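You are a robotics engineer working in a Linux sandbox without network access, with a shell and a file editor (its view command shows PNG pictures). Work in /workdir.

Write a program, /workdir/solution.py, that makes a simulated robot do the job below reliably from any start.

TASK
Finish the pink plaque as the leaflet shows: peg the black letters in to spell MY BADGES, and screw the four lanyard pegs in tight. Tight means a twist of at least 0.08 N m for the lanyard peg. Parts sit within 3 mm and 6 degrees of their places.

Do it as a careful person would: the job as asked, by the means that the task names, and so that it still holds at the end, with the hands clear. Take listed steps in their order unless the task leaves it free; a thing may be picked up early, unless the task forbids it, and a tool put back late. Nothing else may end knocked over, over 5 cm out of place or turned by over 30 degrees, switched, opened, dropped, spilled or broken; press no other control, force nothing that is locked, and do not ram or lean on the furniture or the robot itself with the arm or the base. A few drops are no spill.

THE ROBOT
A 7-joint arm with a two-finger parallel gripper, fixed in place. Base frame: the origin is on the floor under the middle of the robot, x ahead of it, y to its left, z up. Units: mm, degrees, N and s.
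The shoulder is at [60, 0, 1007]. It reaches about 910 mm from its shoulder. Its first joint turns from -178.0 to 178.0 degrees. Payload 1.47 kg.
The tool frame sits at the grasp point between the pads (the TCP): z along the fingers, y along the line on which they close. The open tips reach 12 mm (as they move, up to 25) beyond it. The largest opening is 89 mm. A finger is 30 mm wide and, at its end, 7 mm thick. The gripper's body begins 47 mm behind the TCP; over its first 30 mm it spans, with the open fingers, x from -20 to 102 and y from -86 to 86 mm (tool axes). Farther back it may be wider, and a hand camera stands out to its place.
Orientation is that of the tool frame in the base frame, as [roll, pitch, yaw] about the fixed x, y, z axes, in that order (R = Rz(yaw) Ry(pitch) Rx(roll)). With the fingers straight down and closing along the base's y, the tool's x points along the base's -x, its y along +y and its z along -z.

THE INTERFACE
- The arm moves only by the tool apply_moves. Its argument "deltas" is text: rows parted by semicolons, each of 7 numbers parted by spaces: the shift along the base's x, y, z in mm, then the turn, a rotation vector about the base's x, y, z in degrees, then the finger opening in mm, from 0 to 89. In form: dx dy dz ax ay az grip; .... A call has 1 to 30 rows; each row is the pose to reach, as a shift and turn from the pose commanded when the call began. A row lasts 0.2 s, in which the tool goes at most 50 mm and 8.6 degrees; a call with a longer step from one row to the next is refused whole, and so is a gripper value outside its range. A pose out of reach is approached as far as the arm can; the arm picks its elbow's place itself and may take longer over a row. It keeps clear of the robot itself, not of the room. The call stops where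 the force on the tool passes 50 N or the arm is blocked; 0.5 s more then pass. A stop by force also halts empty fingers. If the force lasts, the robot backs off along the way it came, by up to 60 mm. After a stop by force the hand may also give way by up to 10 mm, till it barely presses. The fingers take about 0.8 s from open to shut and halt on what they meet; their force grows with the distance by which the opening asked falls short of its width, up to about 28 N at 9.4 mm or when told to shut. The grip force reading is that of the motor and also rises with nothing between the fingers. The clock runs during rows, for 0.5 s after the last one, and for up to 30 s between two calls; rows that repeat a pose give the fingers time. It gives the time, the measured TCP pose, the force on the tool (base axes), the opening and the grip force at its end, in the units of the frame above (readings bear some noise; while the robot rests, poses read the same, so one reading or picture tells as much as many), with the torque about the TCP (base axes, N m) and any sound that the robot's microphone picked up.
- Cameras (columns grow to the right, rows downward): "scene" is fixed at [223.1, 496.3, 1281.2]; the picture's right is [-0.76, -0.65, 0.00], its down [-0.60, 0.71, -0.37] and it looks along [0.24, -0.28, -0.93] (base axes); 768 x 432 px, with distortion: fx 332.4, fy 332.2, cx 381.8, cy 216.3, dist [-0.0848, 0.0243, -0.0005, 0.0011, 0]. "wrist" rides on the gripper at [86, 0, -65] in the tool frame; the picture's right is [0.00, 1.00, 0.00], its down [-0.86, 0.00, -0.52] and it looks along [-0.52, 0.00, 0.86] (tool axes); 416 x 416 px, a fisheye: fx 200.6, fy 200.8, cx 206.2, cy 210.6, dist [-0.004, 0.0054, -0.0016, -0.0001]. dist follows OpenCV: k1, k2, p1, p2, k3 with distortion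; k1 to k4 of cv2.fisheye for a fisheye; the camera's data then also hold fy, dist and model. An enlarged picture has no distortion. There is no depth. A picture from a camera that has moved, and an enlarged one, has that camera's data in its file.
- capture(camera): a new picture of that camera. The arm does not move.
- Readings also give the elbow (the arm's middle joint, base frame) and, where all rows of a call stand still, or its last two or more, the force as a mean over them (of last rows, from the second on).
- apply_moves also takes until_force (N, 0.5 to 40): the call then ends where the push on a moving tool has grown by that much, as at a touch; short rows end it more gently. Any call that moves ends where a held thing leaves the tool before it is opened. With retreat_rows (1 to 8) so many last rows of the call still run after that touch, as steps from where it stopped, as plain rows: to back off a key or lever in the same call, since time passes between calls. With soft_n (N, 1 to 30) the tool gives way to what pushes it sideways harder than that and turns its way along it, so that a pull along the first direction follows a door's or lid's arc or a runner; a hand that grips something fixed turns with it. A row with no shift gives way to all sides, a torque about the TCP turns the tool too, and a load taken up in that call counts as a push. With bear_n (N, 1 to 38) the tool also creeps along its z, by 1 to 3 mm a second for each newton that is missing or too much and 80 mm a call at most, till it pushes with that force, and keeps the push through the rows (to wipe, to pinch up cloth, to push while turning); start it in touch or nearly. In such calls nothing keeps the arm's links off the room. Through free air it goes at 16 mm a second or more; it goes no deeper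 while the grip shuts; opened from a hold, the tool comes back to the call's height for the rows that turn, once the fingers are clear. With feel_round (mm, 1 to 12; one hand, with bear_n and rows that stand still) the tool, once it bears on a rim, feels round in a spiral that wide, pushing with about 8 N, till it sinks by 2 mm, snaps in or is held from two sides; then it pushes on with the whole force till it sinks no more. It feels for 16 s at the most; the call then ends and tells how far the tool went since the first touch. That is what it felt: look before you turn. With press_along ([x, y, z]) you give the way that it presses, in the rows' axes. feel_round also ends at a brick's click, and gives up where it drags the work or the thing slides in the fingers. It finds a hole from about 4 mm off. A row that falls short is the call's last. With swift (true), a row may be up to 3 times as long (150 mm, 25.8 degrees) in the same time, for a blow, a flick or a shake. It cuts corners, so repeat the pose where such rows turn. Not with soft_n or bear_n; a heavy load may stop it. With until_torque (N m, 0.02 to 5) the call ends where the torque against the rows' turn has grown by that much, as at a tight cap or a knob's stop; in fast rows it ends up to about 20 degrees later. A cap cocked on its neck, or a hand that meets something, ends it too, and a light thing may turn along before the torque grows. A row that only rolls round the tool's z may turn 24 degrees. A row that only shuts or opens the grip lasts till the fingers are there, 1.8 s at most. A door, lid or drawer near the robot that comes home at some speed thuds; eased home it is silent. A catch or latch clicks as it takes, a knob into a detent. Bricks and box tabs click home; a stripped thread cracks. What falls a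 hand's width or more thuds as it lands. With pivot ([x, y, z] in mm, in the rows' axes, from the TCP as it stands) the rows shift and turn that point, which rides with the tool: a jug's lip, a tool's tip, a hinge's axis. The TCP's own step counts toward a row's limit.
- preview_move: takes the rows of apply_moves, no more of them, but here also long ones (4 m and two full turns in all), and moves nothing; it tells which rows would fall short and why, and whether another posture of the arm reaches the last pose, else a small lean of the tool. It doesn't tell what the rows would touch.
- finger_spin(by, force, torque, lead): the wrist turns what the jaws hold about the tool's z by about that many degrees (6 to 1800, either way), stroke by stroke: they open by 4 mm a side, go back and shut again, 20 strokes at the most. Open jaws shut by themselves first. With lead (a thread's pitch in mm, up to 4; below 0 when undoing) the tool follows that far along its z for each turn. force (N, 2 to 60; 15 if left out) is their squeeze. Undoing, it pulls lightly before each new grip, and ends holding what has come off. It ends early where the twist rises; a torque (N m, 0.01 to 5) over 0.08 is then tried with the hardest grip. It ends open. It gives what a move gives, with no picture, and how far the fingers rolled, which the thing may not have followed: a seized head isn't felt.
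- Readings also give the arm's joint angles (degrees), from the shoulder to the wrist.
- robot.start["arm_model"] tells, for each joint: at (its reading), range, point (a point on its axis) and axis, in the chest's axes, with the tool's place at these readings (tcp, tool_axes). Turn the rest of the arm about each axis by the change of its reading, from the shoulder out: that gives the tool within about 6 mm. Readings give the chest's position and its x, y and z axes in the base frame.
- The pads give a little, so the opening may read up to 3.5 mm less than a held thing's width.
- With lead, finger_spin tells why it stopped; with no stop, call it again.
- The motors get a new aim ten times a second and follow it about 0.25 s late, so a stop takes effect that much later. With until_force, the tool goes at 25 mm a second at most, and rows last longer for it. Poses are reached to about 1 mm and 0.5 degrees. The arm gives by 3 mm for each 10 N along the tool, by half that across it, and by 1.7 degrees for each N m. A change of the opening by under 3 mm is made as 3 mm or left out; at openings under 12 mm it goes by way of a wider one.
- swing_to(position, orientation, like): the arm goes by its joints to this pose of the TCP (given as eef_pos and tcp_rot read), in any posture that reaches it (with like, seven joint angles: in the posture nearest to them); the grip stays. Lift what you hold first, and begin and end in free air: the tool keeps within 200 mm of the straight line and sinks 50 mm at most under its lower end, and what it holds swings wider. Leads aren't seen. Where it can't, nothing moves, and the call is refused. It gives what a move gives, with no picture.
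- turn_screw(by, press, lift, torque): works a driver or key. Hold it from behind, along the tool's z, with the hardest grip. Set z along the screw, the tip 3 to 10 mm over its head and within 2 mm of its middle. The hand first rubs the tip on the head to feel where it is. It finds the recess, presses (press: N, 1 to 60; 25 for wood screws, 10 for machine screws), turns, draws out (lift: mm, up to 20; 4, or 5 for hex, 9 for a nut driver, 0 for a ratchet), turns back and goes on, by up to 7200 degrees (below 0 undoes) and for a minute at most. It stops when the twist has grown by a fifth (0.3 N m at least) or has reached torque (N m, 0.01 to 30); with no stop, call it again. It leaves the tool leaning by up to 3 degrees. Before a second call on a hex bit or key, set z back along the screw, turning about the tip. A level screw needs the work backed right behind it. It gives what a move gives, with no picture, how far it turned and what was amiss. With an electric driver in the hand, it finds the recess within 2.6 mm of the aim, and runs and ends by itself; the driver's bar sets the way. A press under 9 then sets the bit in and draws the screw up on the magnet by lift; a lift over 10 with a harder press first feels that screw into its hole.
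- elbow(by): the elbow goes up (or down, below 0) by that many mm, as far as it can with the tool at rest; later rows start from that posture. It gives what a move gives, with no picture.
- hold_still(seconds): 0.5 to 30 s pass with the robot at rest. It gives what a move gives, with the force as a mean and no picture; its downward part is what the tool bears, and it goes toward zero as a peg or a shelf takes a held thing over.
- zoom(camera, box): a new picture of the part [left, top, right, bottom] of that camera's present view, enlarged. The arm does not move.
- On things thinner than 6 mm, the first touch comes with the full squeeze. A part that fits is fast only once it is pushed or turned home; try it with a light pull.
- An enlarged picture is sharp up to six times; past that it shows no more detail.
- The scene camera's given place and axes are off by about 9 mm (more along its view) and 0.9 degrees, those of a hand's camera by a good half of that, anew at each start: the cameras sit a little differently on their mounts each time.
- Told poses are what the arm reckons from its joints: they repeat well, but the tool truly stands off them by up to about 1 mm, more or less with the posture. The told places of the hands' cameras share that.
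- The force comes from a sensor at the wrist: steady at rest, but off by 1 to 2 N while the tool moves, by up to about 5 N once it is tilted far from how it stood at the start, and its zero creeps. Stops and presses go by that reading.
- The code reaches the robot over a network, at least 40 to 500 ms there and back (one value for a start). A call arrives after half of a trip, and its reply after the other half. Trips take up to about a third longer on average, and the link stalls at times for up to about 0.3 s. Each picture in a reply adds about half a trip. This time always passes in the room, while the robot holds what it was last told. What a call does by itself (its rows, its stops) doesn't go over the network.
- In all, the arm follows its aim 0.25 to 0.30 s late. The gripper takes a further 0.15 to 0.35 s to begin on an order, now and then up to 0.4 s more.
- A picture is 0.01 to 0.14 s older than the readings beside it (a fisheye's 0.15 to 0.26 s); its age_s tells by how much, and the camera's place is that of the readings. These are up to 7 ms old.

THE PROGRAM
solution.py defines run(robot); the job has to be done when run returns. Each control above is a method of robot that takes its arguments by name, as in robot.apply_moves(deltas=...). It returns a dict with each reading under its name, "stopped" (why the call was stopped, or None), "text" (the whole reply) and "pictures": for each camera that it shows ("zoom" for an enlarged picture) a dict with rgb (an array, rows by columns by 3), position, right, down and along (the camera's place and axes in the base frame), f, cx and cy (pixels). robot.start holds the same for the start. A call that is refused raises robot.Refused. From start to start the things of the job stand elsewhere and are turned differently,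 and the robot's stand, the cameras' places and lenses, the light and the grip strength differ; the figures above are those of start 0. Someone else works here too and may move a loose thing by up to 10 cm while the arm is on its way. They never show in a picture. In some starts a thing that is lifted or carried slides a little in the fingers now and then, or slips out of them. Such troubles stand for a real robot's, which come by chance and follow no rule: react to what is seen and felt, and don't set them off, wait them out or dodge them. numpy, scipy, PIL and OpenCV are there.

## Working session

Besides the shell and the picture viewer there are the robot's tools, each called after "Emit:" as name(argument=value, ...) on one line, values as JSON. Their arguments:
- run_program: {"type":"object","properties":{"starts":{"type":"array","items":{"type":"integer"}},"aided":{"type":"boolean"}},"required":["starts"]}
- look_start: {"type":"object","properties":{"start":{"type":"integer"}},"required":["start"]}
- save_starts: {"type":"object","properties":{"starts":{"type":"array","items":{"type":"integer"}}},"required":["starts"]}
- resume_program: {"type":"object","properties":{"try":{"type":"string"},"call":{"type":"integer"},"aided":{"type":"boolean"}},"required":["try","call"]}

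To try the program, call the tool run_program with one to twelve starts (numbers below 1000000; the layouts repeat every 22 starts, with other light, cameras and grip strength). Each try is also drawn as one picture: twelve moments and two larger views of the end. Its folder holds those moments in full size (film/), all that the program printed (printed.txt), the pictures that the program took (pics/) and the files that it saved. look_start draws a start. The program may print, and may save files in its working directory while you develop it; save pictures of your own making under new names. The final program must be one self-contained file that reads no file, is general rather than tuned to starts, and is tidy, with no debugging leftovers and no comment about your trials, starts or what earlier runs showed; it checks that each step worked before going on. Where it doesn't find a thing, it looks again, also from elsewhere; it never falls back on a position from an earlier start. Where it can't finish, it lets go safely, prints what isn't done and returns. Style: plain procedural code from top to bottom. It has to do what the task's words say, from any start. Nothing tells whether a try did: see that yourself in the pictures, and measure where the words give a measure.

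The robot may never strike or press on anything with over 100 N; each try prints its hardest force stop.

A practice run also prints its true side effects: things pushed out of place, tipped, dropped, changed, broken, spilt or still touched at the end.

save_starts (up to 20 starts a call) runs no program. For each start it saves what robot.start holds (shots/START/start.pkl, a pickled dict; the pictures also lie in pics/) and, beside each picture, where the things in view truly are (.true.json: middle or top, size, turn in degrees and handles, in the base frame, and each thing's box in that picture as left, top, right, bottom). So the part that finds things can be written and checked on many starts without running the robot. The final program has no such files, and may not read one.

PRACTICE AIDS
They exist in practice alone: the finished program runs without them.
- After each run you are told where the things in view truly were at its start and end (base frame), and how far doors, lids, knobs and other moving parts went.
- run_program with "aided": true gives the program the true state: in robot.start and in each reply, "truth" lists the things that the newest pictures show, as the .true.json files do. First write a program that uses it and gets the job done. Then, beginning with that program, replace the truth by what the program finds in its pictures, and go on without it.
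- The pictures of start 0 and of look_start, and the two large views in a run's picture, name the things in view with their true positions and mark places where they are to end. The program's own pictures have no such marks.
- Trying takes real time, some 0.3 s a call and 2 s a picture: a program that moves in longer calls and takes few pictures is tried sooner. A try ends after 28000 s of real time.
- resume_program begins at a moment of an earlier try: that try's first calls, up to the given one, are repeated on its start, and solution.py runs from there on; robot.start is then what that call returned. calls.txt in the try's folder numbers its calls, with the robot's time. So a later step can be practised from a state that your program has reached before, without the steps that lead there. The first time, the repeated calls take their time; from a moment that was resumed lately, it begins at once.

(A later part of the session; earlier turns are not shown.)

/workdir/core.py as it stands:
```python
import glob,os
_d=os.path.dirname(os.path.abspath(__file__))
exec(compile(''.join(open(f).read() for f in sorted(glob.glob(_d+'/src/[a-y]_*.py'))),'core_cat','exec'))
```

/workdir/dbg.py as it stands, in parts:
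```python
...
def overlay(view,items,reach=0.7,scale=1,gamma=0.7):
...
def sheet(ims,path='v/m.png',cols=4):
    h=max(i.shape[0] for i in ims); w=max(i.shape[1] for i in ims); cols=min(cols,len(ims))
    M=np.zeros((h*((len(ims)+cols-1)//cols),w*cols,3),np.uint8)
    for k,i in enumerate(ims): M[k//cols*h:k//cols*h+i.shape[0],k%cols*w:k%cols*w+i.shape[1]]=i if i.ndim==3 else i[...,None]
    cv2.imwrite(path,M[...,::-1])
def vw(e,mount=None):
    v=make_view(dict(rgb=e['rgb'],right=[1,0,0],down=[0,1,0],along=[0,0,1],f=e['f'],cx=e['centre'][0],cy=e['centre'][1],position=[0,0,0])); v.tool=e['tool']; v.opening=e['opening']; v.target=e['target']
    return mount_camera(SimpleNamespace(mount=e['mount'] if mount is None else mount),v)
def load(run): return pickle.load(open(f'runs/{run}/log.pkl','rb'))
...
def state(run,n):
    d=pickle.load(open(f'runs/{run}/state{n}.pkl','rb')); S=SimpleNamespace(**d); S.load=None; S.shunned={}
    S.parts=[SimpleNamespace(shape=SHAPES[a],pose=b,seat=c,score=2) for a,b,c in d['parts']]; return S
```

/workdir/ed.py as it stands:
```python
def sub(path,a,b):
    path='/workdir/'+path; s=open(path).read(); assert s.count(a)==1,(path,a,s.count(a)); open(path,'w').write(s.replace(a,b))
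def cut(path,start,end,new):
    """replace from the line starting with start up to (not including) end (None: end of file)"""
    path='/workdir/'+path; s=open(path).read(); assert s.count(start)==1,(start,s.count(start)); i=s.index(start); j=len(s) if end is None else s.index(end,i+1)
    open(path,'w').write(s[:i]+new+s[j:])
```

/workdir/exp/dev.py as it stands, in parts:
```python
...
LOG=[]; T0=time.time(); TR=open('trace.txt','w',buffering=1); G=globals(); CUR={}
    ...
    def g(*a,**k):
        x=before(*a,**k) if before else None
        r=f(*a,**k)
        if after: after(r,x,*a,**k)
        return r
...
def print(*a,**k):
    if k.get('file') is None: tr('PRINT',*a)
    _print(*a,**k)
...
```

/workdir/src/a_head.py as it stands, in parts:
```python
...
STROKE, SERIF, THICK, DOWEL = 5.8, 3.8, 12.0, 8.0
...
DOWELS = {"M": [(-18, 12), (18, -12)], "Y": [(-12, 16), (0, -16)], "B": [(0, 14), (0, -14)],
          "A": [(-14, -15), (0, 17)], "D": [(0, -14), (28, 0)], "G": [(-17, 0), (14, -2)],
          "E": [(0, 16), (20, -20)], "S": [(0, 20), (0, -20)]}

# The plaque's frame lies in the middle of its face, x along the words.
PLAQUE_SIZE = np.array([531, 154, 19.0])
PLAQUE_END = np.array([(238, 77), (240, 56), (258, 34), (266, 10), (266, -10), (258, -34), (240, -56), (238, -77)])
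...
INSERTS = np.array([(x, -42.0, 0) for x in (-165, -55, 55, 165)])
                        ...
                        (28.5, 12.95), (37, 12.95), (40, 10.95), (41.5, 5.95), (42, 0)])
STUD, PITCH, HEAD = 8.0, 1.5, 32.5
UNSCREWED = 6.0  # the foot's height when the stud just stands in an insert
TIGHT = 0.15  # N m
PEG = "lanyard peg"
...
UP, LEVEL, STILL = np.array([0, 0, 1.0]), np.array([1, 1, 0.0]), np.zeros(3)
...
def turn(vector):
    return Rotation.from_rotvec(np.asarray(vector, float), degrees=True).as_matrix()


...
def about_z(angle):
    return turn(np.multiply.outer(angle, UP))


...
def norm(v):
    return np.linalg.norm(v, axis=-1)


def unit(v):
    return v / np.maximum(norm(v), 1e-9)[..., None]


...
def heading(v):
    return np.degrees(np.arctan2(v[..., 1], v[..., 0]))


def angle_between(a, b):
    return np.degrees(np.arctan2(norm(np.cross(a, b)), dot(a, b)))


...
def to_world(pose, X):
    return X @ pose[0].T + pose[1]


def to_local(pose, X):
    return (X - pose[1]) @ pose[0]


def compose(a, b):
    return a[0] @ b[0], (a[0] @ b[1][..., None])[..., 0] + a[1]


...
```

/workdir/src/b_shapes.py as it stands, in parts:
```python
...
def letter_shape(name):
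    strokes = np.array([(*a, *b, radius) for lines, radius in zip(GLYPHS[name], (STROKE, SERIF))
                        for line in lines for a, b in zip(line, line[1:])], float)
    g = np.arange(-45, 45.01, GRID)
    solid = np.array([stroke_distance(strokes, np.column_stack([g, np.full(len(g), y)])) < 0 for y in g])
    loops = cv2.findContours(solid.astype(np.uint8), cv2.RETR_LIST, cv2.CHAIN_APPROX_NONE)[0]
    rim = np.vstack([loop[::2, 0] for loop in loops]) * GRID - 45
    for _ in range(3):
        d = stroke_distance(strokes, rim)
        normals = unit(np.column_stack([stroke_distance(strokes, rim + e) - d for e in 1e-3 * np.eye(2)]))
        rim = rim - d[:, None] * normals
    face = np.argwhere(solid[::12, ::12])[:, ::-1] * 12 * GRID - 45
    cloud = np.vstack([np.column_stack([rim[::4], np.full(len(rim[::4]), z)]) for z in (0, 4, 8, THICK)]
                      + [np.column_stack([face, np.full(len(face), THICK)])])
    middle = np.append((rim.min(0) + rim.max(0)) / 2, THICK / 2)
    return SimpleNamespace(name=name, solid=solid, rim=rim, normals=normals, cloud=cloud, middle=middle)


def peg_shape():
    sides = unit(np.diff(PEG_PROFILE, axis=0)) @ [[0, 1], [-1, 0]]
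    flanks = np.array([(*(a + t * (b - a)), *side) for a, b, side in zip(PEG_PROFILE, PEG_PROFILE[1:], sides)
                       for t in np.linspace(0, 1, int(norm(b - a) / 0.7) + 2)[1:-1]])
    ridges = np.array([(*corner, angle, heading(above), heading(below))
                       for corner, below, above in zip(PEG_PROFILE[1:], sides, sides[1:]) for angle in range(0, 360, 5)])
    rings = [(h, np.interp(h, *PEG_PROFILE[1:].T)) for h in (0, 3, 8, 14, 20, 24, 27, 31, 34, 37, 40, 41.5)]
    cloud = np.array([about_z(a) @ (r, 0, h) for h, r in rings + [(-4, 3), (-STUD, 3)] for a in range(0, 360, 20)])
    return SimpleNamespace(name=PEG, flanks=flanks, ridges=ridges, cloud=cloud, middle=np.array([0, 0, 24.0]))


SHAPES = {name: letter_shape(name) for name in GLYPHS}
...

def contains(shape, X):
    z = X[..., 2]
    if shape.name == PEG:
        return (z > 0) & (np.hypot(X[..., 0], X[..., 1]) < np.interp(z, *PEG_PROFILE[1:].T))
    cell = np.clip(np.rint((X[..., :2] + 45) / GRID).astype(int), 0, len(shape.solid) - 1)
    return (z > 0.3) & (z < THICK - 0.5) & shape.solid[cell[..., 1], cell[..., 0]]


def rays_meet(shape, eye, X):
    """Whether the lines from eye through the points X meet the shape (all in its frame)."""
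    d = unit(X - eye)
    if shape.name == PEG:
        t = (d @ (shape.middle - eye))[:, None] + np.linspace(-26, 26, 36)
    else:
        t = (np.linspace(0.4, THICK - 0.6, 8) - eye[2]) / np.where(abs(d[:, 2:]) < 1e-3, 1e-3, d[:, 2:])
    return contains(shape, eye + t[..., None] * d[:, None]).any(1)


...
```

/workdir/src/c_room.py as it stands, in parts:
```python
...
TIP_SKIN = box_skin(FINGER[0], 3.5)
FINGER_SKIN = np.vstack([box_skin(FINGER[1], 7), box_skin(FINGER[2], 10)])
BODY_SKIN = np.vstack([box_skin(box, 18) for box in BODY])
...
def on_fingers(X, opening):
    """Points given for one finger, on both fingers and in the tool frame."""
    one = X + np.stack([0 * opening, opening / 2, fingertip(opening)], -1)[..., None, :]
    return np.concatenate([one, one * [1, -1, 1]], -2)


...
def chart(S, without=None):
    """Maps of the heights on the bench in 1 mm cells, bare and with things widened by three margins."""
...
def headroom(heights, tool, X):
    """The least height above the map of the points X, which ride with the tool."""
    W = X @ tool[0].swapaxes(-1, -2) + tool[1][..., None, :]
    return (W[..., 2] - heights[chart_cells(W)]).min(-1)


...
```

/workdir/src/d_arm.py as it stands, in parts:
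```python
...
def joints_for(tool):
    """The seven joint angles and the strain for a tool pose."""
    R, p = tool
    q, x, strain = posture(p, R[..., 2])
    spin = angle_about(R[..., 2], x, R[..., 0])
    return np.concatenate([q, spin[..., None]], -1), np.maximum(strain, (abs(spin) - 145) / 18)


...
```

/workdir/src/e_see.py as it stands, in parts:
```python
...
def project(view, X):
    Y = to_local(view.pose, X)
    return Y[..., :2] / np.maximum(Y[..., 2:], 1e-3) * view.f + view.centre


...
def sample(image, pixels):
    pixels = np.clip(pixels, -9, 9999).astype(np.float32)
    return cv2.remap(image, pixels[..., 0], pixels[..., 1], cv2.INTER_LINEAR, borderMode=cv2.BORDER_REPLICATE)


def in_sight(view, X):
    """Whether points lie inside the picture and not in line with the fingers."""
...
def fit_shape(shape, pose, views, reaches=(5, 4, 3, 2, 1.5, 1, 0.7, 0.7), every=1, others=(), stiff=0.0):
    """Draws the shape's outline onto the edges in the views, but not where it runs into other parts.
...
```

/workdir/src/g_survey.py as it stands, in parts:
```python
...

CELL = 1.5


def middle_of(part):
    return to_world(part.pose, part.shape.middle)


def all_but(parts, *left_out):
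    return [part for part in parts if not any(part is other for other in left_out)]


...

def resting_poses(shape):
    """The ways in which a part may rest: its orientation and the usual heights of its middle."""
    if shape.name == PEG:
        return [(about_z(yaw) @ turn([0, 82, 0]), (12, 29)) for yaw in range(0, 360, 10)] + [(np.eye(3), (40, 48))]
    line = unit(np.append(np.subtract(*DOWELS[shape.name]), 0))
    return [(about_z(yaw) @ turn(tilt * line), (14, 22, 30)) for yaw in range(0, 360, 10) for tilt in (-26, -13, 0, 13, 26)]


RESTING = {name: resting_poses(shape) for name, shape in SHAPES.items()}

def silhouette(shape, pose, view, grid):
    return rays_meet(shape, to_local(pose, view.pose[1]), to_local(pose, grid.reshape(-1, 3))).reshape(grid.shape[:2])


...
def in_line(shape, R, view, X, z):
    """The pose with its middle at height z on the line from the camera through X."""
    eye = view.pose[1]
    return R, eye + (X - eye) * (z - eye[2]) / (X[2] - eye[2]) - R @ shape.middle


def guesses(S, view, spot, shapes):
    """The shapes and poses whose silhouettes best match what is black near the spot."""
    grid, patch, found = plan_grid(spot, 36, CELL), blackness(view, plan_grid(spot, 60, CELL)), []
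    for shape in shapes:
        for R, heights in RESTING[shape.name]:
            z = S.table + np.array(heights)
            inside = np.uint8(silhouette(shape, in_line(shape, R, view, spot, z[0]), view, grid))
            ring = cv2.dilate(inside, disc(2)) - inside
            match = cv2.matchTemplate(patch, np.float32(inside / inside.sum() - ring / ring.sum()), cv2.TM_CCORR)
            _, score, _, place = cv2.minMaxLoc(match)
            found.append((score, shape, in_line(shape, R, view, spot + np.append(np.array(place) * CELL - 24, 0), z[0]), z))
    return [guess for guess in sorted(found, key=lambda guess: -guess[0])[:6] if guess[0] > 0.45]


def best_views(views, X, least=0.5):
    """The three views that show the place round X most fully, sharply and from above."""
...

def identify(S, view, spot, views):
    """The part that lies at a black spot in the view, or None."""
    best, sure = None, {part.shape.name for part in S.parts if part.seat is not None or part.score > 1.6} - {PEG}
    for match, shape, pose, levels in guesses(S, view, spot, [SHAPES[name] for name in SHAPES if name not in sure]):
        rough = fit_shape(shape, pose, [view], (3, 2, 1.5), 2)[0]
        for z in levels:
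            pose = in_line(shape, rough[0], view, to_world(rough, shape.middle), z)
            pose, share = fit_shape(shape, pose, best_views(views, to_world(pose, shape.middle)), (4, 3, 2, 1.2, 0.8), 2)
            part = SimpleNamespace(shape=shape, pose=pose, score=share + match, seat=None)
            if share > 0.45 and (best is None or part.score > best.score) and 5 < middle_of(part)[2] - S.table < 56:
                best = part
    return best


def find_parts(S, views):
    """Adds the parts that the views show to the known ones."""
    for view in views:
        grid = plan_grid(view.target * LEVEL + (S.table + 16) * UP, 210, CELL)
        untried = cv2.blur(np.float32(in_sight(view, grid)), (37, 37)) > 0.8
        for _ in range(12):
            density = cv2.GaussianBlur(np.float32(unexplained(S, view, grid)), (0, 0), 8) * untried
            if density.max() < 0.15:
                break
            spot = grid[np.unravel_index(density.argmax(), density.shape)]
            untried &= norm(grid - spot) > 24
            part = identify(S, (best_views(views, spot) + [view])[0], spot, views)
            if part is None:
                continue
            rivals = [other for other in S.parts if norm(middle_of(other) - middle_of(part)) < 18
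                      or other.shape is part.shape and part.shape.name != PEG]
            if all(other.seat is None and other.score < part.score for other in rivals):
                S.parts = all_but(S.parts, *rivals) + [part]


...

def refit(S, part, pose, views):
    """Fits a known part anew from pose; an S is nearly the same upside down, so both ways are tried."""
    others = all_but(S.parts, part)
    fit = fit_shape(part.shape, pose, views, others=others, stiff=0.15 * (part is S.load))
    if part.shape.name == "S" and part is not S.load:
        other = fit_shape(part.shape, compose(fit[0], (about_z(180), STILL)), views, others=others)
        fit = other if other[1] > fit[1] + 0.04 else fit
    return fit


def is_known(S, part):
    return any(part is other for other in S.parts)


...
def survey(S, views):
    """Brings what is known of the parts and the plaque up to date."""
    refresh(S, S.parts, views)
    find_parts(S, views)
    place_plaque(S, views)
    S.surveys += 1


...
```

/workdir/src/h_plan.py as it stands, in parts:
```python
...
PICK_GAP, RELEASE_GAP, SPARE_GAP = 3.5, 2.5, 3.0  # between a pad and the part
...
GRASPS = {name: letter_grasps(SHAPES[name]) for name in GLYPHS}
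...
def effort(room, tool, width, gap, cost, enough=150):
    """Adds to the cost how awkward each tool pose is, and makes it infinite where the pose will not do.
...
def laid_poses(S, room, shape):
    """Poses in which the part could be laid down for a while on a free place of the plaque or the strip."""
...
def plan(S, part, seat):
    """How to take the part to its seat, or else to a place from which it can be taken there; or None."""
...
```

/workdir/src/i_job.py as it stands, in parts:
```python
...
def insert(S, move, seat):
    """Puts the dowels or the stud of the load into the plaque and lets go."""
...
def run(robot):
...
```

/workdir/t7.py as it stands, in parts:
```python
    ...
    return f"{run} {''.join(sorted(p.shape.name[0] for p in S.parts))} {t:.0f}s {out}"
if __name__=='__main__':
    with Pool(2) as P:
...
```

```bash
cd /workdir && f(){ awk -v a=$2 -v b=$3 '{t=substr($1,2)+0} t>=a && t<=b' runs/018_start$1/trace.txt | sed "s/\['strip', 'block'\] True//; s/\.0\b//g" | cut -c1-170; echo; }; f 33 1195 1290; f 33 1480 1620; f 30 355 410; f 30 1470 1550; f 32 335 470
```

```text
[1202s #131 c500]   stopped: the twist at the wrist rose to the torque asked for
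[1206s #132 c502]    fit l 0.99 d [0.3, 0, -0.2] ang 0.2
[1206s #132 c502]   OK peg
[1214s #133 c506]    plaque [0.17, 0.23, 0] -0  1 0 doubt 3
[1214s #133 c506] MOVE lanyard peg DETOUR at [508, 184, 751] tilt 83 cost 6.1 w 50 theta -99 pitch 73 roll -65 q [20, 24, 0, 120, 4, 42, -4]
[1225s #134 c511]    fit l 0.97 d [-0.6, -0, 0.3] ang 0.5
[1230s #135 c512]    fit l 0.94 d [0.1, 0, 0.3] ang 0.2
[1240s #135 c517]   picked True w 49.3 of 50
[1252s #135 c523] PRINT Setback in seat_part: it slipped out of the fingers.
[1277s #139 c535] SURVEY 4 A*B*D*E*G*M*S*Y*lll*  [523, 518.8, 759]
[1284s #140 c539]    plaque [0.21, -0.04, 0] 0  1 0 doubt 3
[1284s #140 c539] MOVE lanyard peg final at [315, 459, 767] tilt 83 cost 5.3 w 25.9 theta -90 pitch 70 roll 0 q [62, 35, 0, 98, -3, 60, -9]

[1482s #147 c580]    fit l 0.99 d [-0.4, -0.2, -0.2] ang 0.4
[1482s #147 c580]   OK peg
[1491s #148 c584]    plaque [0.1, 0.29, 0] 0  1 0 doubt 3
[1491s #148 c584] MOVE lanyard peg DETOUR at [605, 129, 754] tilt 87 cost 7.3 w 50 theta -60 pitch 90 roll 78 q [20, 30, 0, 115, -56, 33, 115]
[1502s #149 c589]    fit l 0.95 d [1.1, -1.4, -2.1] ang 6.5
[1507s #150 c590]    fit l 0.94 d [-0, 0, 0.7] ang 0.2
[1507s #150 c590]   picked False w 88.7 of 50
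[1518s #151 c596]    plaque [-0.03, -0.06, -0] 0  1 0 doubt 3
[1518s #151 c596] MOVE lanyard peg None PUSH
[1528s #152 c600] PUSH [606.3, 127.3, 752.3] ([643.1, 162.8, 767.2], [-36, -34.7, 0], [16, 40, 0, 94, 0, 46, -28])
[1570s #156 c618] SURVEY 4 A*B*D*E*G*M*S*Y*ll*l*  [522.7, 518.6, 759]
[1585s #157 c623]    plaque [0.08, -0.2, -0] -0  1 0 doubt 3
[1585s #157 c623] MOVE lanyard peg final at [580, 91, 752] tilt 82 cost 5.6 w 25.9 theta -90 pitch 75 roll 0 q [7, 25, 0, 120, 12, 32, 109]
[1595s #158 c628]    fit l 0.98 d [-0.1, 0.5, -0.5] ang 0.2
[1600s #159 c629]    fit l 0.97 d [-0.1, -0.3, 0.7] ang 0.4
[1610s #159 c634]   picked True w 25.5 of 25.9

[358s #55 c209]   touch [0, 0, 0] -> 0.2 F [0.9, -0.6, 0.2]
[364s #56 c212]    plaque [0.33, -0.15, -0.04] -0.01  5 0 doubt 2
[364s #57 c212]    fit B 0.93 d [-0.1, 0, 0.3] ang 0.5
[364s #57 c212]   OK B [0.5, 0.4, 0.4]
[369s #58 c215]    plaque [0.15, 0.03, 0] 0.03  7 0 doubt 3
[369s #58 c215] MOVE A final at [393, 134, 752] tilt 13 cost 1.5 w 56.5 theta 65 pitch -16 roll 0 q [22, 4, 0, 149, 1, 30, 9]
[376s #59 c219]    fit A 0.81 d [-0.3, -0.2, -0.3] ang 0.6
[380s #60 c220]    fit A 0.74 d [0.3, 0.1, 0.7] ang 1.2
[387s #60 c224] PRINT Setback in seat_part: it slipped out of the fingers.
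[406s #64 c236] SURVEY 4 AB*DEGM*SY*llll  [591.2, 301.2, 758.6]

[1497s #163 c701]   stopped: the twist at the wrist rose to the torque asked for
[1500s #164 c703]    fit l 0.99 d [-1.1, -0.1, 0.1] ang 0.2
[1500s #164 c703]   OK peg
[1506s #165 c707]    plaque [0.04, -0.39, -0] 0  1 0 doubt 3
[1506s #165 c707] MOVE lanyard peg final at [509, 21, 750] tilt 83 cost 7.2 w 25.9 theta -100 pitch 80 roll 0 q [-1, 14, 0, 136, 20, 31, 150]
[1512s #166 c711]    fit l 0.92 d [0.7, 0.8, 0.5] ang 0.1
[1516s #167 c712]    fit l 0.87 d [-0.3, -0.1, 0.7] ang 0.1
[1524s #167 c717]   picked True w 26 of 25.9
[1529s #167 c720] PRINT Setback in seat_part: it slipped out of the fingers.
[1532s #167 c721]   SOUND heard: thud
[1546s #171 c732] SURVEY 4 A*B*D*E*G*M*S*Y*l*l*l*  [589.6, 300.7, 758.6]

[335s #52 c179]    plaque [0.01, 0.18, -0.01] -0.04  7 0 doubt 2
[335s #53 c179]    fit B 0.95 d [-0, -0.3, 0.2] ang 0.2
[335s #53 c179]   OK B [0.4, 0.3, 0.3]
[342s #54 c184]    plaque [0.18, 0.36, 0.23] 0.15  7 0 doubt 3
[342s #54 c184] MOVE A final at [537, 39, 758] tilt 18 cost 0.2 w 51.6 theta 90 pitch 8 roll 0 q [3, 17, 0, 133, 19, 24, 130]
[353s #55 c189]    fit A 0.77 d [-0.1, 0.2, 0.5] ang 0.7
[357s #56 c190]    fit A 0.76 d [-0.1, 0, 0.2] ang 0.1
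[366s #56 c195]   picked True w 51.3 of 51.6
[366s #56 c196] PRINT Setback in seat_part: it slipped out of the fingers.
[387s #60 c208] SURVEY 4 AB*DEGM*SY*llll ['strip'] True [564.7, 351.5, 759.3]
[400s #61 c213]    plaque [-0.34, -0.08, -0.31] -0.02  7 0 doubt 3
[400s #61 c213] MOVE A DETOUR at [533, 24, 751] tilt 42 cost 8.2 w 56.2 theta -110 pitch -40 roll 0 q [3, 17, 0, 134, -4, 28, 9]
[409s #62 c218]    fit A 1 d [-2, 0.5, 2.7] ang 15.9
[414s #63 c219]    fit A 1 d [-0, -0.1, 0.1] ang 0.1
[414s #63 c219]   picked False w 88.7 of 56.2
[424s #64 c225]    plaque [0.05, 0, -0.02] 0.04  7 0 doubt 3
[424s #64 c225] MOVE A None PUSH
[433s #65 c229] PUSH [530.5, 24.3, 754.2] ([572, 18.5, 767.4], [-24.8, 3.5, 0], [2, 26, 0, 119, 0, 35, 10])
[443s #65 c234]   STOP in push_clear short by [-0.2, 0.1, 13] F [-1, -0.4, 0.5]
[443s #65 c234] PRINT Setback in seat_part: the hand met something.
[461s #69 c245] SURVEY 4 AB*DEGM*SY*llll ['strip'] True [564.5, 351.5, 759]
```

```bash
cd /workdir && export OMP_NUM_THREADS=1 OPENBLAS_NUM_THREADS=1 && cat > near.py <<'EOF'
"""usage: near.py run:x,y,z[:count[:last]] ... crops of the last logged views that show a place"""
from dbg import *
import sys
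ims=[]
for a in sys.argv[1:]:
    run,p,*n=a.split(':'); P=np.array(p.split(','),float); LOG,_=load(run); got=0; want=int(n[0]) if n else 2
    for i in range(int(n[1]) if len(n)>1 else len(LOG)-1,-1,-1):
        v=vw(LOG[i]); ring=about_z(np.arange(0,360,45))[:,:,0]*40+P
        if in_sight(v,ring).all():
            u=project(v,P[None])[0]; r=v.f*55/norm(v.pose[1]-P); M=np.float32([[150/r,0,150-u[0]*150/r],[0,150/r,150-u[1]*150/r]])
            im=cv2.warpAffine(overlay(v,[]),M,(300,300),flags=cv2.INTER_CUBIC); cv2.putText(im,f'{run[4:]} #{i}',(3,15),0,0.5,(0,0,255),1); ims.append(im); got+=1
            if got==want: break
sheet(ims,cols=6)
EOF
python3 near.py 018_start23:354,456,760 018_start23:604,374,769 018_start27:526,479,769 018_start27:363,451,765 018_start32:519,25,754 018_start32:536,227,765 018_start35:440,300,752 018_start40:579,350,751 018_start28:645,88,753:2:152 018_start23:534,106,756:2:200 018_start32:531,24,754:2:70 018_start27:360,474,748:2:54
```

```text
(no output)
```

View /workdir/v/m.png

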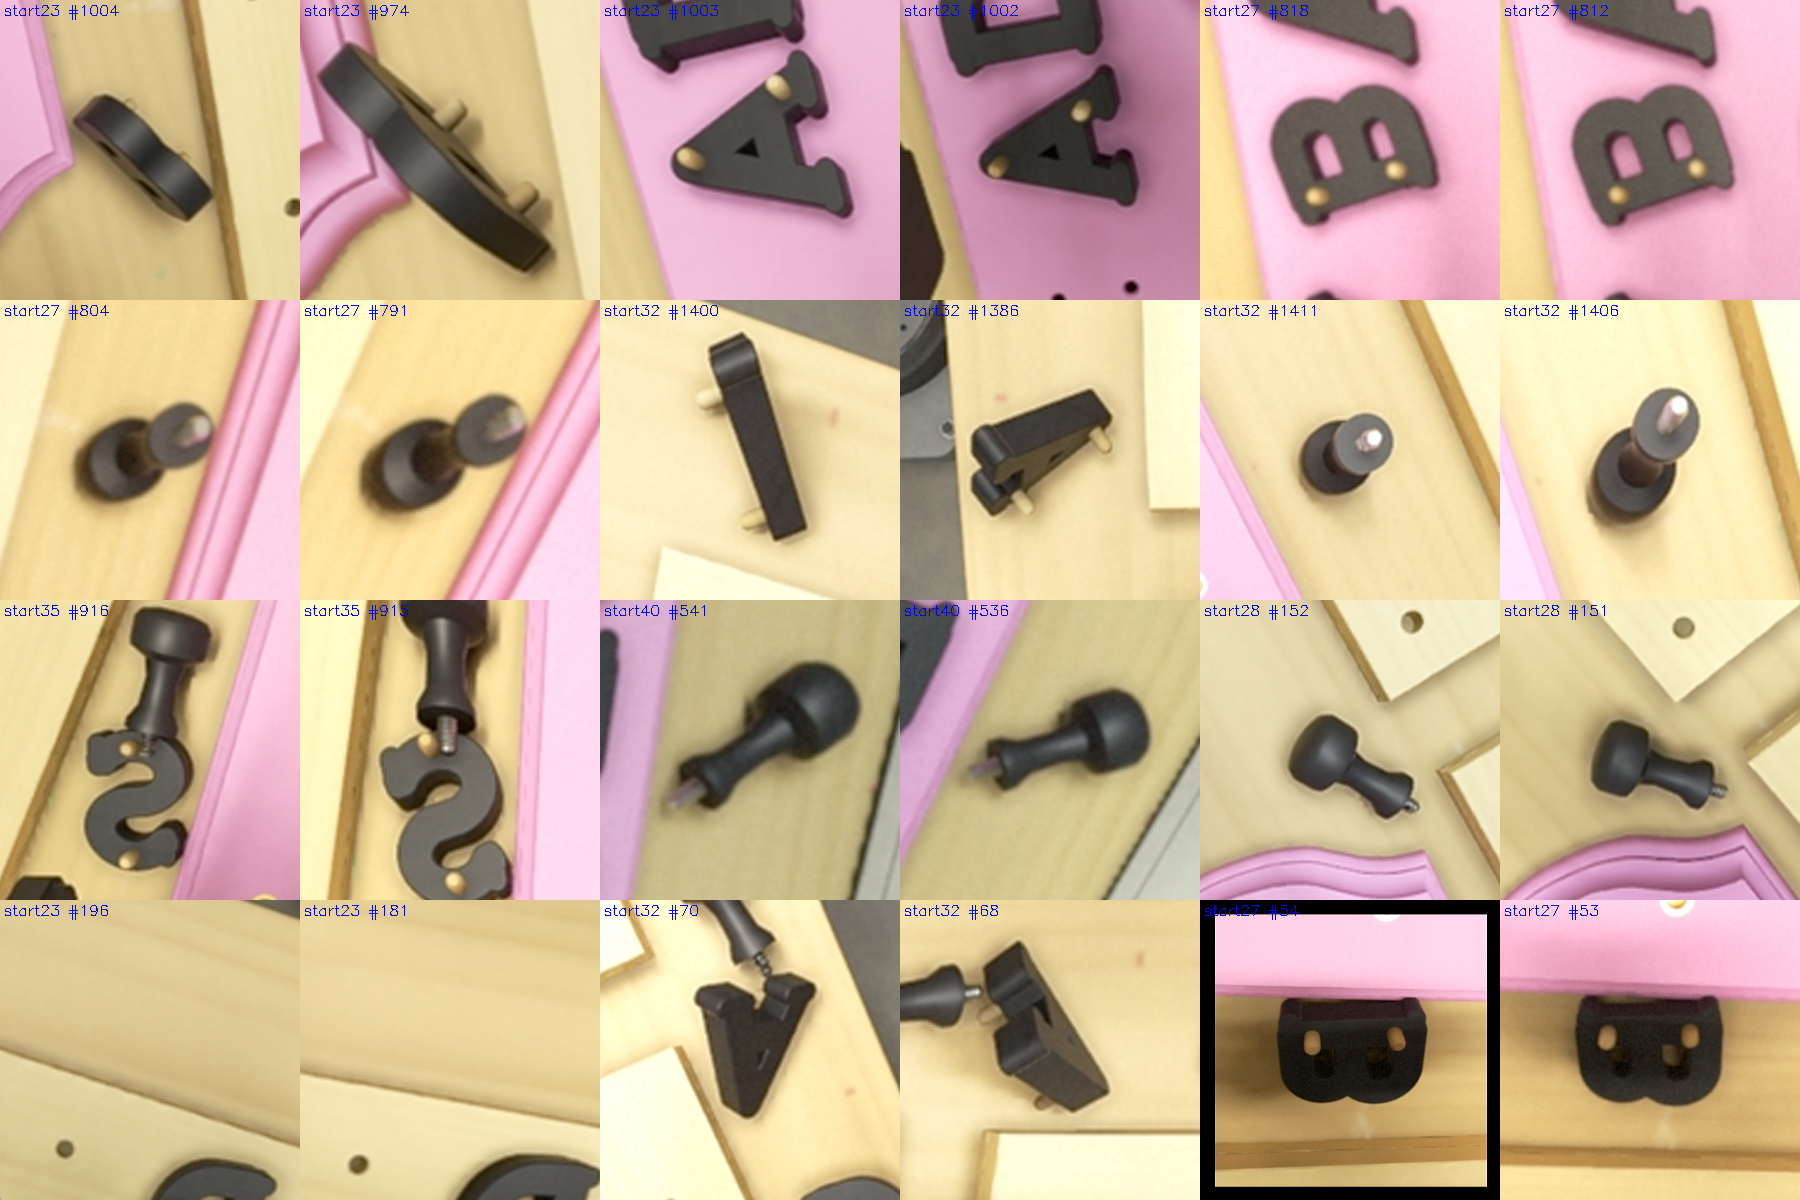

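```bash
cd /workdir && export OMP_NUM_THREADS=1 OPENBLAS_NUM_THREADS=1 && grep -n "MOVE\|SURVEY\|PRINT" runs/018_start40/trace.txt | sed -n '30,48p' | sed "s/\['strip', 'block'\] True//; s/\.0\b//g" | cut -c1-140; cat > /tmp/a.py <<'EOF'
import sys; sys.path.insert(0,'/workdir')
from dbg import *
print({k:len(g.width) for k,g in GRASPS.items()})
S=state('018_start40',20)
part=min(S.parts,key=lambda p:norm(middle_of(p)-[579,350,751])); print(middle_of(part),to_local(S.leaflet,middle_of(part)),to_local(S.plaque,middle_of(part)),to_local(S.leaflet,part.pose[0][:,2]+S.leaflet[1]),S.leaflet[1],heading(S.leaflet[0][:,0]))
room=chart(S,part); g=GRASPS[PEG]; plan(S,part,INSERTS[2])
T=compose(part.pose,g.tool); c=effort(room,T,g.width,PICK_GAP,g.cost,4000); print('picks',np.isfinite(c).sum(), 'laid',len(laid_poses(S,room,part.shape)[0]))
ok=joints_for(T)[1]<1; o=g.width+7
h=np.array([headroom(room.tight,T,on_fingers(TIP_SKIN,o))-1.2,headroom(room.easy,T,on_fingers(FINGER_SKIN,o))-3,headroom(room.wide,T,BODY_SKIN)-7]).T
for k in np.argsort(-np.where(ok,h.min(1),-999))[:5]: print(np.round(h[k]),g.width[k],np.round(T[0][k][:,2],2))
EOF
python3 /tmp/a.py
```

```text
145:[1087s #149 c513] PRINT INJECT drop lanyard peg [521, 253, 814] tilt 69
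146:[1091s #149 c515] PRINT Setback in seat_part: it slipped out of the fingers.
147:[1112s #153 c525] SURVEY 4 A*B*D*E*G*M*S*Y*lll  [403, 387.9, 759.1]
149:[1123s #154 c529] MOVE lanyard peg final at [575, -34, 751] tilt 84 cost 6.4 w 25.9 theta -90 pitch 75 roll 0 q [-2, 33, 0, 105, -4, 51,
152:[1144s #156 c537] PRINT Setback in seat_part: it is not where it was.
153:[1227s #170 c584] SURVEY 14 A*B*D*E*G*M*S*Y*lll  [403, 388.1, 759.1]
156:[1246s #171 c589] MOVE lanyard peg final at [575, -34, 751] tilt 87 cost 7.6 w 25.9 theta -90 pitch 80 roll 0 q [-3, 31, 0, 108, -3, 47,
170:[1443s #179 c639] MOVE lanyard peg DETOUR at [727, 202, 752] tilt 84 cost 1.1 w 25.9 theta -90 pitch 90 roll 0 q [16, 56, 0, 66, 4, 53, 
175:[1499s #182 c666] MOVE lanyard peg final at [104, 470, 768] tilt 82 cost 3 w 25.9 theta 90 pitch -35 roll 0 q [65, 32, 0, 111, 45, 69, -
190:[1536s #185 c683] PRINT Setback in seat_part: its place in the fingers cannot be made out.
191:[1541s #185 c685] PRINT INJECT drop lanyard peg [220, 433, 818] tilt 53
192:[1545s #185 c687] PRINT Setback in put_back: it slipped out of the fingers.
193:[1566s #189 c699] SURVEY 4 A*B*D*E*G*M*S*Y*lll*  [403, 386.8, 759.2]
195:[1572s #190 c702] MOVE lanyard peg final at [220, 411, 763] tilt 50 cost 4.3 w 25.9 theta 100 pitch -40 roll 0 q [72, 10, 0, 140, -25, 2
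229:[1773s #198 c749] MOVE lanyard peg None PUSH
231:[1778s #199 c752] PRINT Setback in seat_part: no grasp was found.
232:[1799s #203 c763] SURVEY 4 A*B*D*E*G*M*S*Y*ll*l*  [404.2, 386, 759.2]
234:[1806s #204 c766] MOVE lanyard peg None PUSH
236:[1811s #205 c769] PRINT Setback in seat_part: no grasp was found.
{'M': 12668, 'Y': 10706, 'B': 11928, 'A': 6912, 'D': 13426, 'G': 21582, 'E': 12086, 'S': 16202, 'lanyard peg': 15120}
[579.44653661 357.10839793 752.08178718] [ 132.53203122 -140.18238902   11.65173326] [142.02414151 106.90445866  -7.12742648] [-0.69460601  0.70907214  0.12140512] [597.25263345 549.19896097 740.43005392] -48.689100191150494
picks 0 laid 144
[-4. -5.  4.] 25.9 [ 0.34  0.   -0.94]
[-7.  6. -6.] 50.0 [ 0.39 -0.04 -0.92]
[-7.  4.  2.] 50.0 [ 0.68 -0.09 -0.73]
[-8. -0. -3.] 50.0 [ 0.77  0.02 -0.64]
[-8.  0. -7.] 50.0 [ 0.79 -0.11 -0.6 ]
```

```bash
cd /workdir && export OMP_NUM_THREADS=1 OPENBLAS_NUM_THREADS=1 && cp -r src old/src_018 && cat > /tmp/a.py <<'EOF'
import sys; sys.path.insert(0,'/workdir')
from dbg import *
T={11:(768,568,-41),14:(636,635,-46),7:(697,504,-40),2:(695,539,-55),9:(642,491,-29),12:(620,576,-47),15:(806,533,-40),16:(593,640,-46),17:(841,398,-49),18:(594,548,-49),19:(525,667,-39),20:(713,505,-50),0:(807,520,-55),1:(663,575,-47),3:(747,520,-46),4:(659,467,-53),5:(720,596,-47),6:(724,512,-38),8:(744,469,-51),10:(738,469,-50),13:(754,458,-38),21:(677,609,-50)}
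E=[]
for d in sorted(glob.glob('runs/01[78]_start*')):
    run=d[5:]; k=int(run.split('start')[1])%22; S=state(run,1); x,y,a=T[k]
    true=(about_z(a),np.array([x,y,740.])); c=to_local(S.leaflet,to_world(true,np.array([[-210,-96.5,0],[210,-96.5,0]])))
    E.append([c[0,1]+96.5,c[1,1]+96.5,c[:,0].mean()])
print(np.round(E).T.astype(int))
EOF
python3 /tmp/a.py; cat ed.py
```

```text
[[ -4  -6  -3  -4   0  -6  -2  -1  -7  -4  -2  -1  -7  -4  -5  -2  -3  -8
   -4  -2  -4   0  -2  -2]
 [  1  -1  -4  -4  -5  -1  -4  -9  -1   0  -6  -8   0  -8  -6  -7  -2  -2
   -8 -10   1  -9  -4  -1]
 [  0   1   0  -3  -3   1  -6  -3   4   0  -5  -9   2  -1   3   1   1  -1
   -1  -2   0  -2   2   3]]
def sub(path,a,b):
    path='/workdir/'+path; s=open(path).read(); assert s.count(a)==1,(path,a,s.count(a)); open(path,'w').write(s.replace(a,b))
def cut(path,start,end,new):
    """replace from the line starting with start up to (not including) end (None: end of file)"""
    path='/workdir/'+path; s=open(path).read(); assert s.count(start)==1,(start,s.count(start)); i=s.index(start); j=len(s) if end is None else s.index(end,i+1)
    open(path,'w').write(s[:i]+new+s[j:])
```

```bash
cd /workdir && export OMP_NUM_THREADS=1 OPENBLAS_NUM_THREADS=1 && cat > /tmp/e.py <<'EOF'
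import sys; sys.path.insert(0,'/workdir')
from ed import *
# shapes
sub('src/a_head.py','''"E": [(0, 16), (20, -20)], "S": [(0, 20), (0, -20)]}
''','''"E": [(0, 16), (20, -20)], "S": [(0, 20), (0, -20)]}
# The half turn that leaves a letter's outline nearly the same.
TWINS = {**dict.fromkeys("MYA", (0, 180, 0)), **dict.fromkeys("BDGE", (180, 0, 0)), "S": (0, 0, 180)}
''')
sub('src/b_shapes.py','''                      + [np.column_stack([face, np.full(len(face), THICK)])])
    middle = np.append((rim.min(0) + rim.max(0)) / 2, THICK / 2)
    return SimpleNamespace(name=name, solid=solid, rim=rim, normals=normals, cloud=cloud, middle=middle)
''','''                      + [np.column_stack([face, np.full(len(face), THICK)]), [(x, y, -DOWEL) for x, y in DOWELS[name]]])
    middle = np.append((rim.min(0) + rim.max(0)) / 2, THICK / 2)
    # A letter stands on the sides towards which its centre of mass lies lowest.
    height = ((rim - face.mean(0)) @ about_z(np.arange(360))[:, :2, 0].T).max(0)
    sides = np.flatnonzero(height == ndimage.minimum_filter1d(height, 61, mode="wrap"))
    return SimpleNamespace(name=name, solid=solid, rim=rim, normals=normals, cloud=cloud, middle=middle, sides=sides)
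''')
sub('src/b_shapes.py','cloud=cloud, middle=np.array([0, 0, 24.0]))','cloud=cloud, middle=np.array([0, 0, 24.0]), sides=[0])')
sub('src/b_shapes.py','''def contains(shape, X):''','''def tipped(shape, tilt, side, yaws):
    """Orientations of a part that is tipped from upright towards one of its sides, and the height of its middle."""
    R = turn(tilt * about_z(side + 90)[:, 0])
    return about_z(yaws) @ R, ((shape.middle - shape.cloud) @ R[2]).max()


def contains(shape, X):''')
cut('src/b_shapes.py','''    if shape.name == PEG:
        t = (d @''','''    return contains(shape, eye''','''    nearest = (d @ (shape.middle - eye))[:, None]
    if shape.name == PEG:
        t = nearest + np.linspace(-26, 26, 36)
    else:
        faces = (np.array([0.4, THICK - 0.6]) - eye[2]) / np.where(abs(d[:, 2:]) < 1e-3, 1e-3, d[:, 2:])
        t = np.linspace(*np.clip(faces, nearest - 30, nearest + 30).T, 10, axis=1)
''')
# finding
cut('src/g_survey.py','def resting_poses(shape):','def silhouette','''def usual_poses(shape):
    """The ways in which a part is laid out: its orientation and the usual heights of its middle."""
    if shape.name == PEG:
        return [(R, (12, 29)) for R in tipped(shape, LYING, 0, YAWS)[0]] + [(np.eye(3), (40, 48))]
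    line = unit(np.append(np.subtract(*DOWELS[shape.name]), 0))
    return [(R, (14, 22, 30)) for tilt in (-26, -13, 0, 13, 26) for R in about_z(YAWS) @ turn(tilt * line)]


def tumbled_poses(shape):
    """The other ways in which it may end after a fall: leaning, on edge or upside down."""
    ways = [(180, 0)] + [(tilt, side) for tilt in (50, 90, 120, 150) for side in shape.sides]
    ways = [tipped(shape, tilt, side, YAWS[:1] if (shape.name, tilt) == (PEG, 180) else YAWS) for tilt, side in ways]
    return [(R, (height, height + 18)) for Rs, height in ways for R in Rs]


USUAL = {name: usual_poses(shape) for name, shape in SHAPES.items()}
TUMBLED = {name: tumbled_poses(shape) for name, shape in SHAPES.items()}


''')
sub('src/g_survey.py','CELL = 1.5\n','CELL, YAWS = 1.5, np.arange(0, 360, 10)\n')
sub('src/a_head.py','STUD, PITCH, HEAD = 8.0, 1.5, 32.5\n','STUD, PITCH, HEAD = 8.0, 1.5, 32.5\nLYING = 82.0  # the tilt of a peg that lies on its side\n')
sub('src/g_survey.py','def guesses(S, view, spot, shapes):','def guesses(S, view, spot, resting):')
sub('src/g_survey.py','''    for shape in shapes:
        for R, heights in RESTING[shape.name]:
            z = S.table + np.array(heights)
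''','''    for name, poses in resting.items():
        for R, heights in poses:
            shape, z = SHAPES[name], S.table + np.array(heights)
''')
cut('src/g_survey.py','def identify(S','def find_parts','''def dowel_evidence(shape, pose, views):
    """From -1 to 1: whether the views show the pale dowels against the letter's back where the pose has them."""
    votes = []
    for view in views:
        X = to_world(pose, np.array([(x, y, -2.5) for x, y in DOWELS[shape.name]]))
        X = X[in_sight(view, X) & (unit(view.pose[1] - X) @ pose[0][:, 2] < -0.3)]
        votes += [np.clip((sample(view.warm, project(view, x[None])).item() - 0.27) / 0.08, -1, 1) for x in X]
    return np.mean(votes) if votes else 0


def likelier_twin(shape, pose, share, views, others=()):
    """Of a fitted letter and the same turned half round, the pose and share of the one that the views bear out."""
    if shape.name == PEG:
        return pose, share
    R = turn(TWINS[shape.name])
    twin = fit_shape(shape, compose(pose, (R, shape.middle - R @ shape.middle)), views, (3, 2, 1, 0.7, 0.7), others=others)
    value, rival = (fit[1] + 0.2 * dowel_evidence(shape, fit[0], views) for fit in ((pose, share), twin))
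    return twin if rival > value + 0.04 else (pose, share)


def identify(S, view, spot, views):
    """The part that lies at a black spot in the view, or None; tumbled parts are allowed for after the first survey."""
    best, sure = None, {part.shape.name for part in S.parts if part.seat is not None or part.score > 1.6} - {PEG}
    for resting in (USUAL, TUMBLED) if S.surveys else (USUAL,):
        for match, shape, pose, levels in guesses(S, view, spot, {name: resting[name] for name in resting if name not in sure}):
            rough = fit_shape(shape, pose, [view], (3, 2, 1.5), 2)[0]
            for z in levels:
                pose = in_line(shape, rough[0], view, to_world(rough, shape.middle), z)
                pose, share = fit_shape(shape, pose, best_views(views, to_world(pose, shape.middle)), (4, 3, 2, 1.2, 0.8), 2)
                lowest = to_world(pose, shape.cloud)[:, 2].min() - S.table
                if share > 0.45 and -9 < lowest < 36 and (best is None or share + match > best.score):
                    best = SimpleNamespace(shape=shape, pose=pose, score=share + match, seat=None)
    if best is not None:
        best.pose = refit(S, best, best.pose, best_views(views, middle_of(best)))[0]
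    return best


''')
cut('src/g_survey.py','def refit(S','def is_known','''def refit(S, part, pose, views):
    """Fits a known part anew from pose."""
    others = all_but(S.parts, part)
    if part is S.load:
        return fit_shape(part.shape, pose, views, others=others, stiff=0.15)
    return likelier_twin(part.shape, *fit_shape(part.shape, pose, views, others=others), views, others)


''')
EOF
python3 /tmp/e.py && cat > t8.py <<'EOF'
"""offline: find a tumbled part in logged survey views. args run:state:lastview:name"""
from dbg import *
import sys,re
from multiprocessing import Pool
def one(a):
    run,last,name=a.split(':'); last=int(last); LOG,_=load(run); name=PEG if name=='l' else name
    n=0; cnt=0
    for l in open(f'runs/{run}/trace.txt'):
        if 'SURVEY' in l:
            n+=1; m=re.search(r'#(\d+).*SURVEY (\d+)',l)
            if int(m[1])>=last: last,cnt=int(m[1]),int(m[2]); break
    S=state(run,n); views=[vw(e) for e in LOG[last-cnt:last]]
    S.parts=[p for p in S.parts if p.shape.name!=name or p.seat is not None and name==PEG]; old=list(S.parts)
    t=time.time(); find_parts(S,views); t=time.time()-t; ims=[]; out=[]
    for p in all_but(S.parts,*old):
        P=middle_of(p); vs=best_views(views,P)
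        out.append(f"{p.shape.name[0]} {np.round(P)} tilt {angle_between(p.pose[0][:,2],UP):.0f} low {to_world(p.pose,p.shape.cloud)[:,2].min()-S.table:.0f} s{p.score:.2f}"+(f" ev {dowel_evidence(p.shape,p.pose,vs):.1f}" if p.shape.name!=PEG else ''))
        for v in vs[:1]:
            u=project(v,P[None])[0]*3; r=3*v.f*50/norm(v.pose[1]-P); M=np.float32([[120/r,0,120-u[0]*120/r],[0,120/r,120-u[1]*120/r]])
            im=cv2.warpAffine(overlay(v,[(p.shape,p.pose)],0.8,3),M,(240,240),flags=cv2.INTER_AREA); cv2.putText(im,f'{run[9:]} #{last} {p.shape.name[0]}',(3,15),0,0.5,(0,0,255),1); ims.append(im)
    return f"{a} ({last},{cnt}) {t:.0f}s {out}",ims
if __name__=='__main__':
    I=[]
    with Pool(2) as P:
        for r,ims in P.imap(one,sys.argv[1:]): print(r,flush=True); I+=ims
    sheet(I,cols=7)
EOF
python3 -c "
from core import *
print({k:(s.sides,len(TUMBLED[k])) for k,s in SHAPES.items()})"; timeout 550 python3 t8.py 018_start23:49:B 018_start23:60:B 018_start23:159:A 018_start27:49:B 018_start27:137:l 018_start32:57:A 018_start32:1300:A 018_start35:96:S 018_start33:59:A 018_start28:145:l 018_start35:341:l 018_start25:26:M
```

```text
{'M': (array([  3,  90, 177, 270]), 612), 'Y': (array([ 90, 196, 344]), 468), 'B': (array([  6,  90, 180, 270]), 612), 'A': (array([ 24, 156, 270]), 468), 'D': (array([  2, 180, 358]), 468), 'G': (array([ 13, 185]), 324), 'E': (array([  0,  90, 180, 270]), 612), 'S': (array([  4, 182]), 324), 'lanyard peg': ([0], 145)}
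018_start23:49:B (52,4) 5s ['B [355. 461. 760.] tilt 90 low -1 s1.60 ev 1.0']
018_start23:60:B (67,14) 52s ['B [356. 461. 761.] tilt 89 low -1 s1.48 ev 1.0']
018_start23:159:A (162,4) 17s []
018_start27:49:B (52,4) 3s ['B [359. 473. 748.] tilt 173 low -1 s1.52 ev 1.0']
018_start27:137:l (140,4) 2s ['l [363. 451. 757.] tilt 180 low -1 s1.48']
018_start32:57:A (60,4) 3s ['A [531.  24. 754.] tilt 57 low -1 s1.85 ev 0.0']
018_start32:1300:A (1310,14) 18s ['l [536. 228. 757.] tilt 180 low -1 s1.58', 'A [515.  26. 753.] tilt 90 low -1 s1.74 ev 0.0']
018_start35:96:S (99,4) 4s ['S [458. 316. 761.] tilt 64 low -1 s1.47 ev 0.0']
018_start33:59:A (62,4) 4s ['A [530. 367. 745.] tilt 180 low -2 s1.75 ev 1.0']
018_start28:145:l (148,4) 4s ['l [645.  88. 754.] tilt 82 low -1 s1.62']
018_start35:341:l (344,4) 0s []
018_start25:26:M (29,4) 3s ['M [444. 416. 762.] tilt 37 low -1 s1.70 ev 0.0']
```

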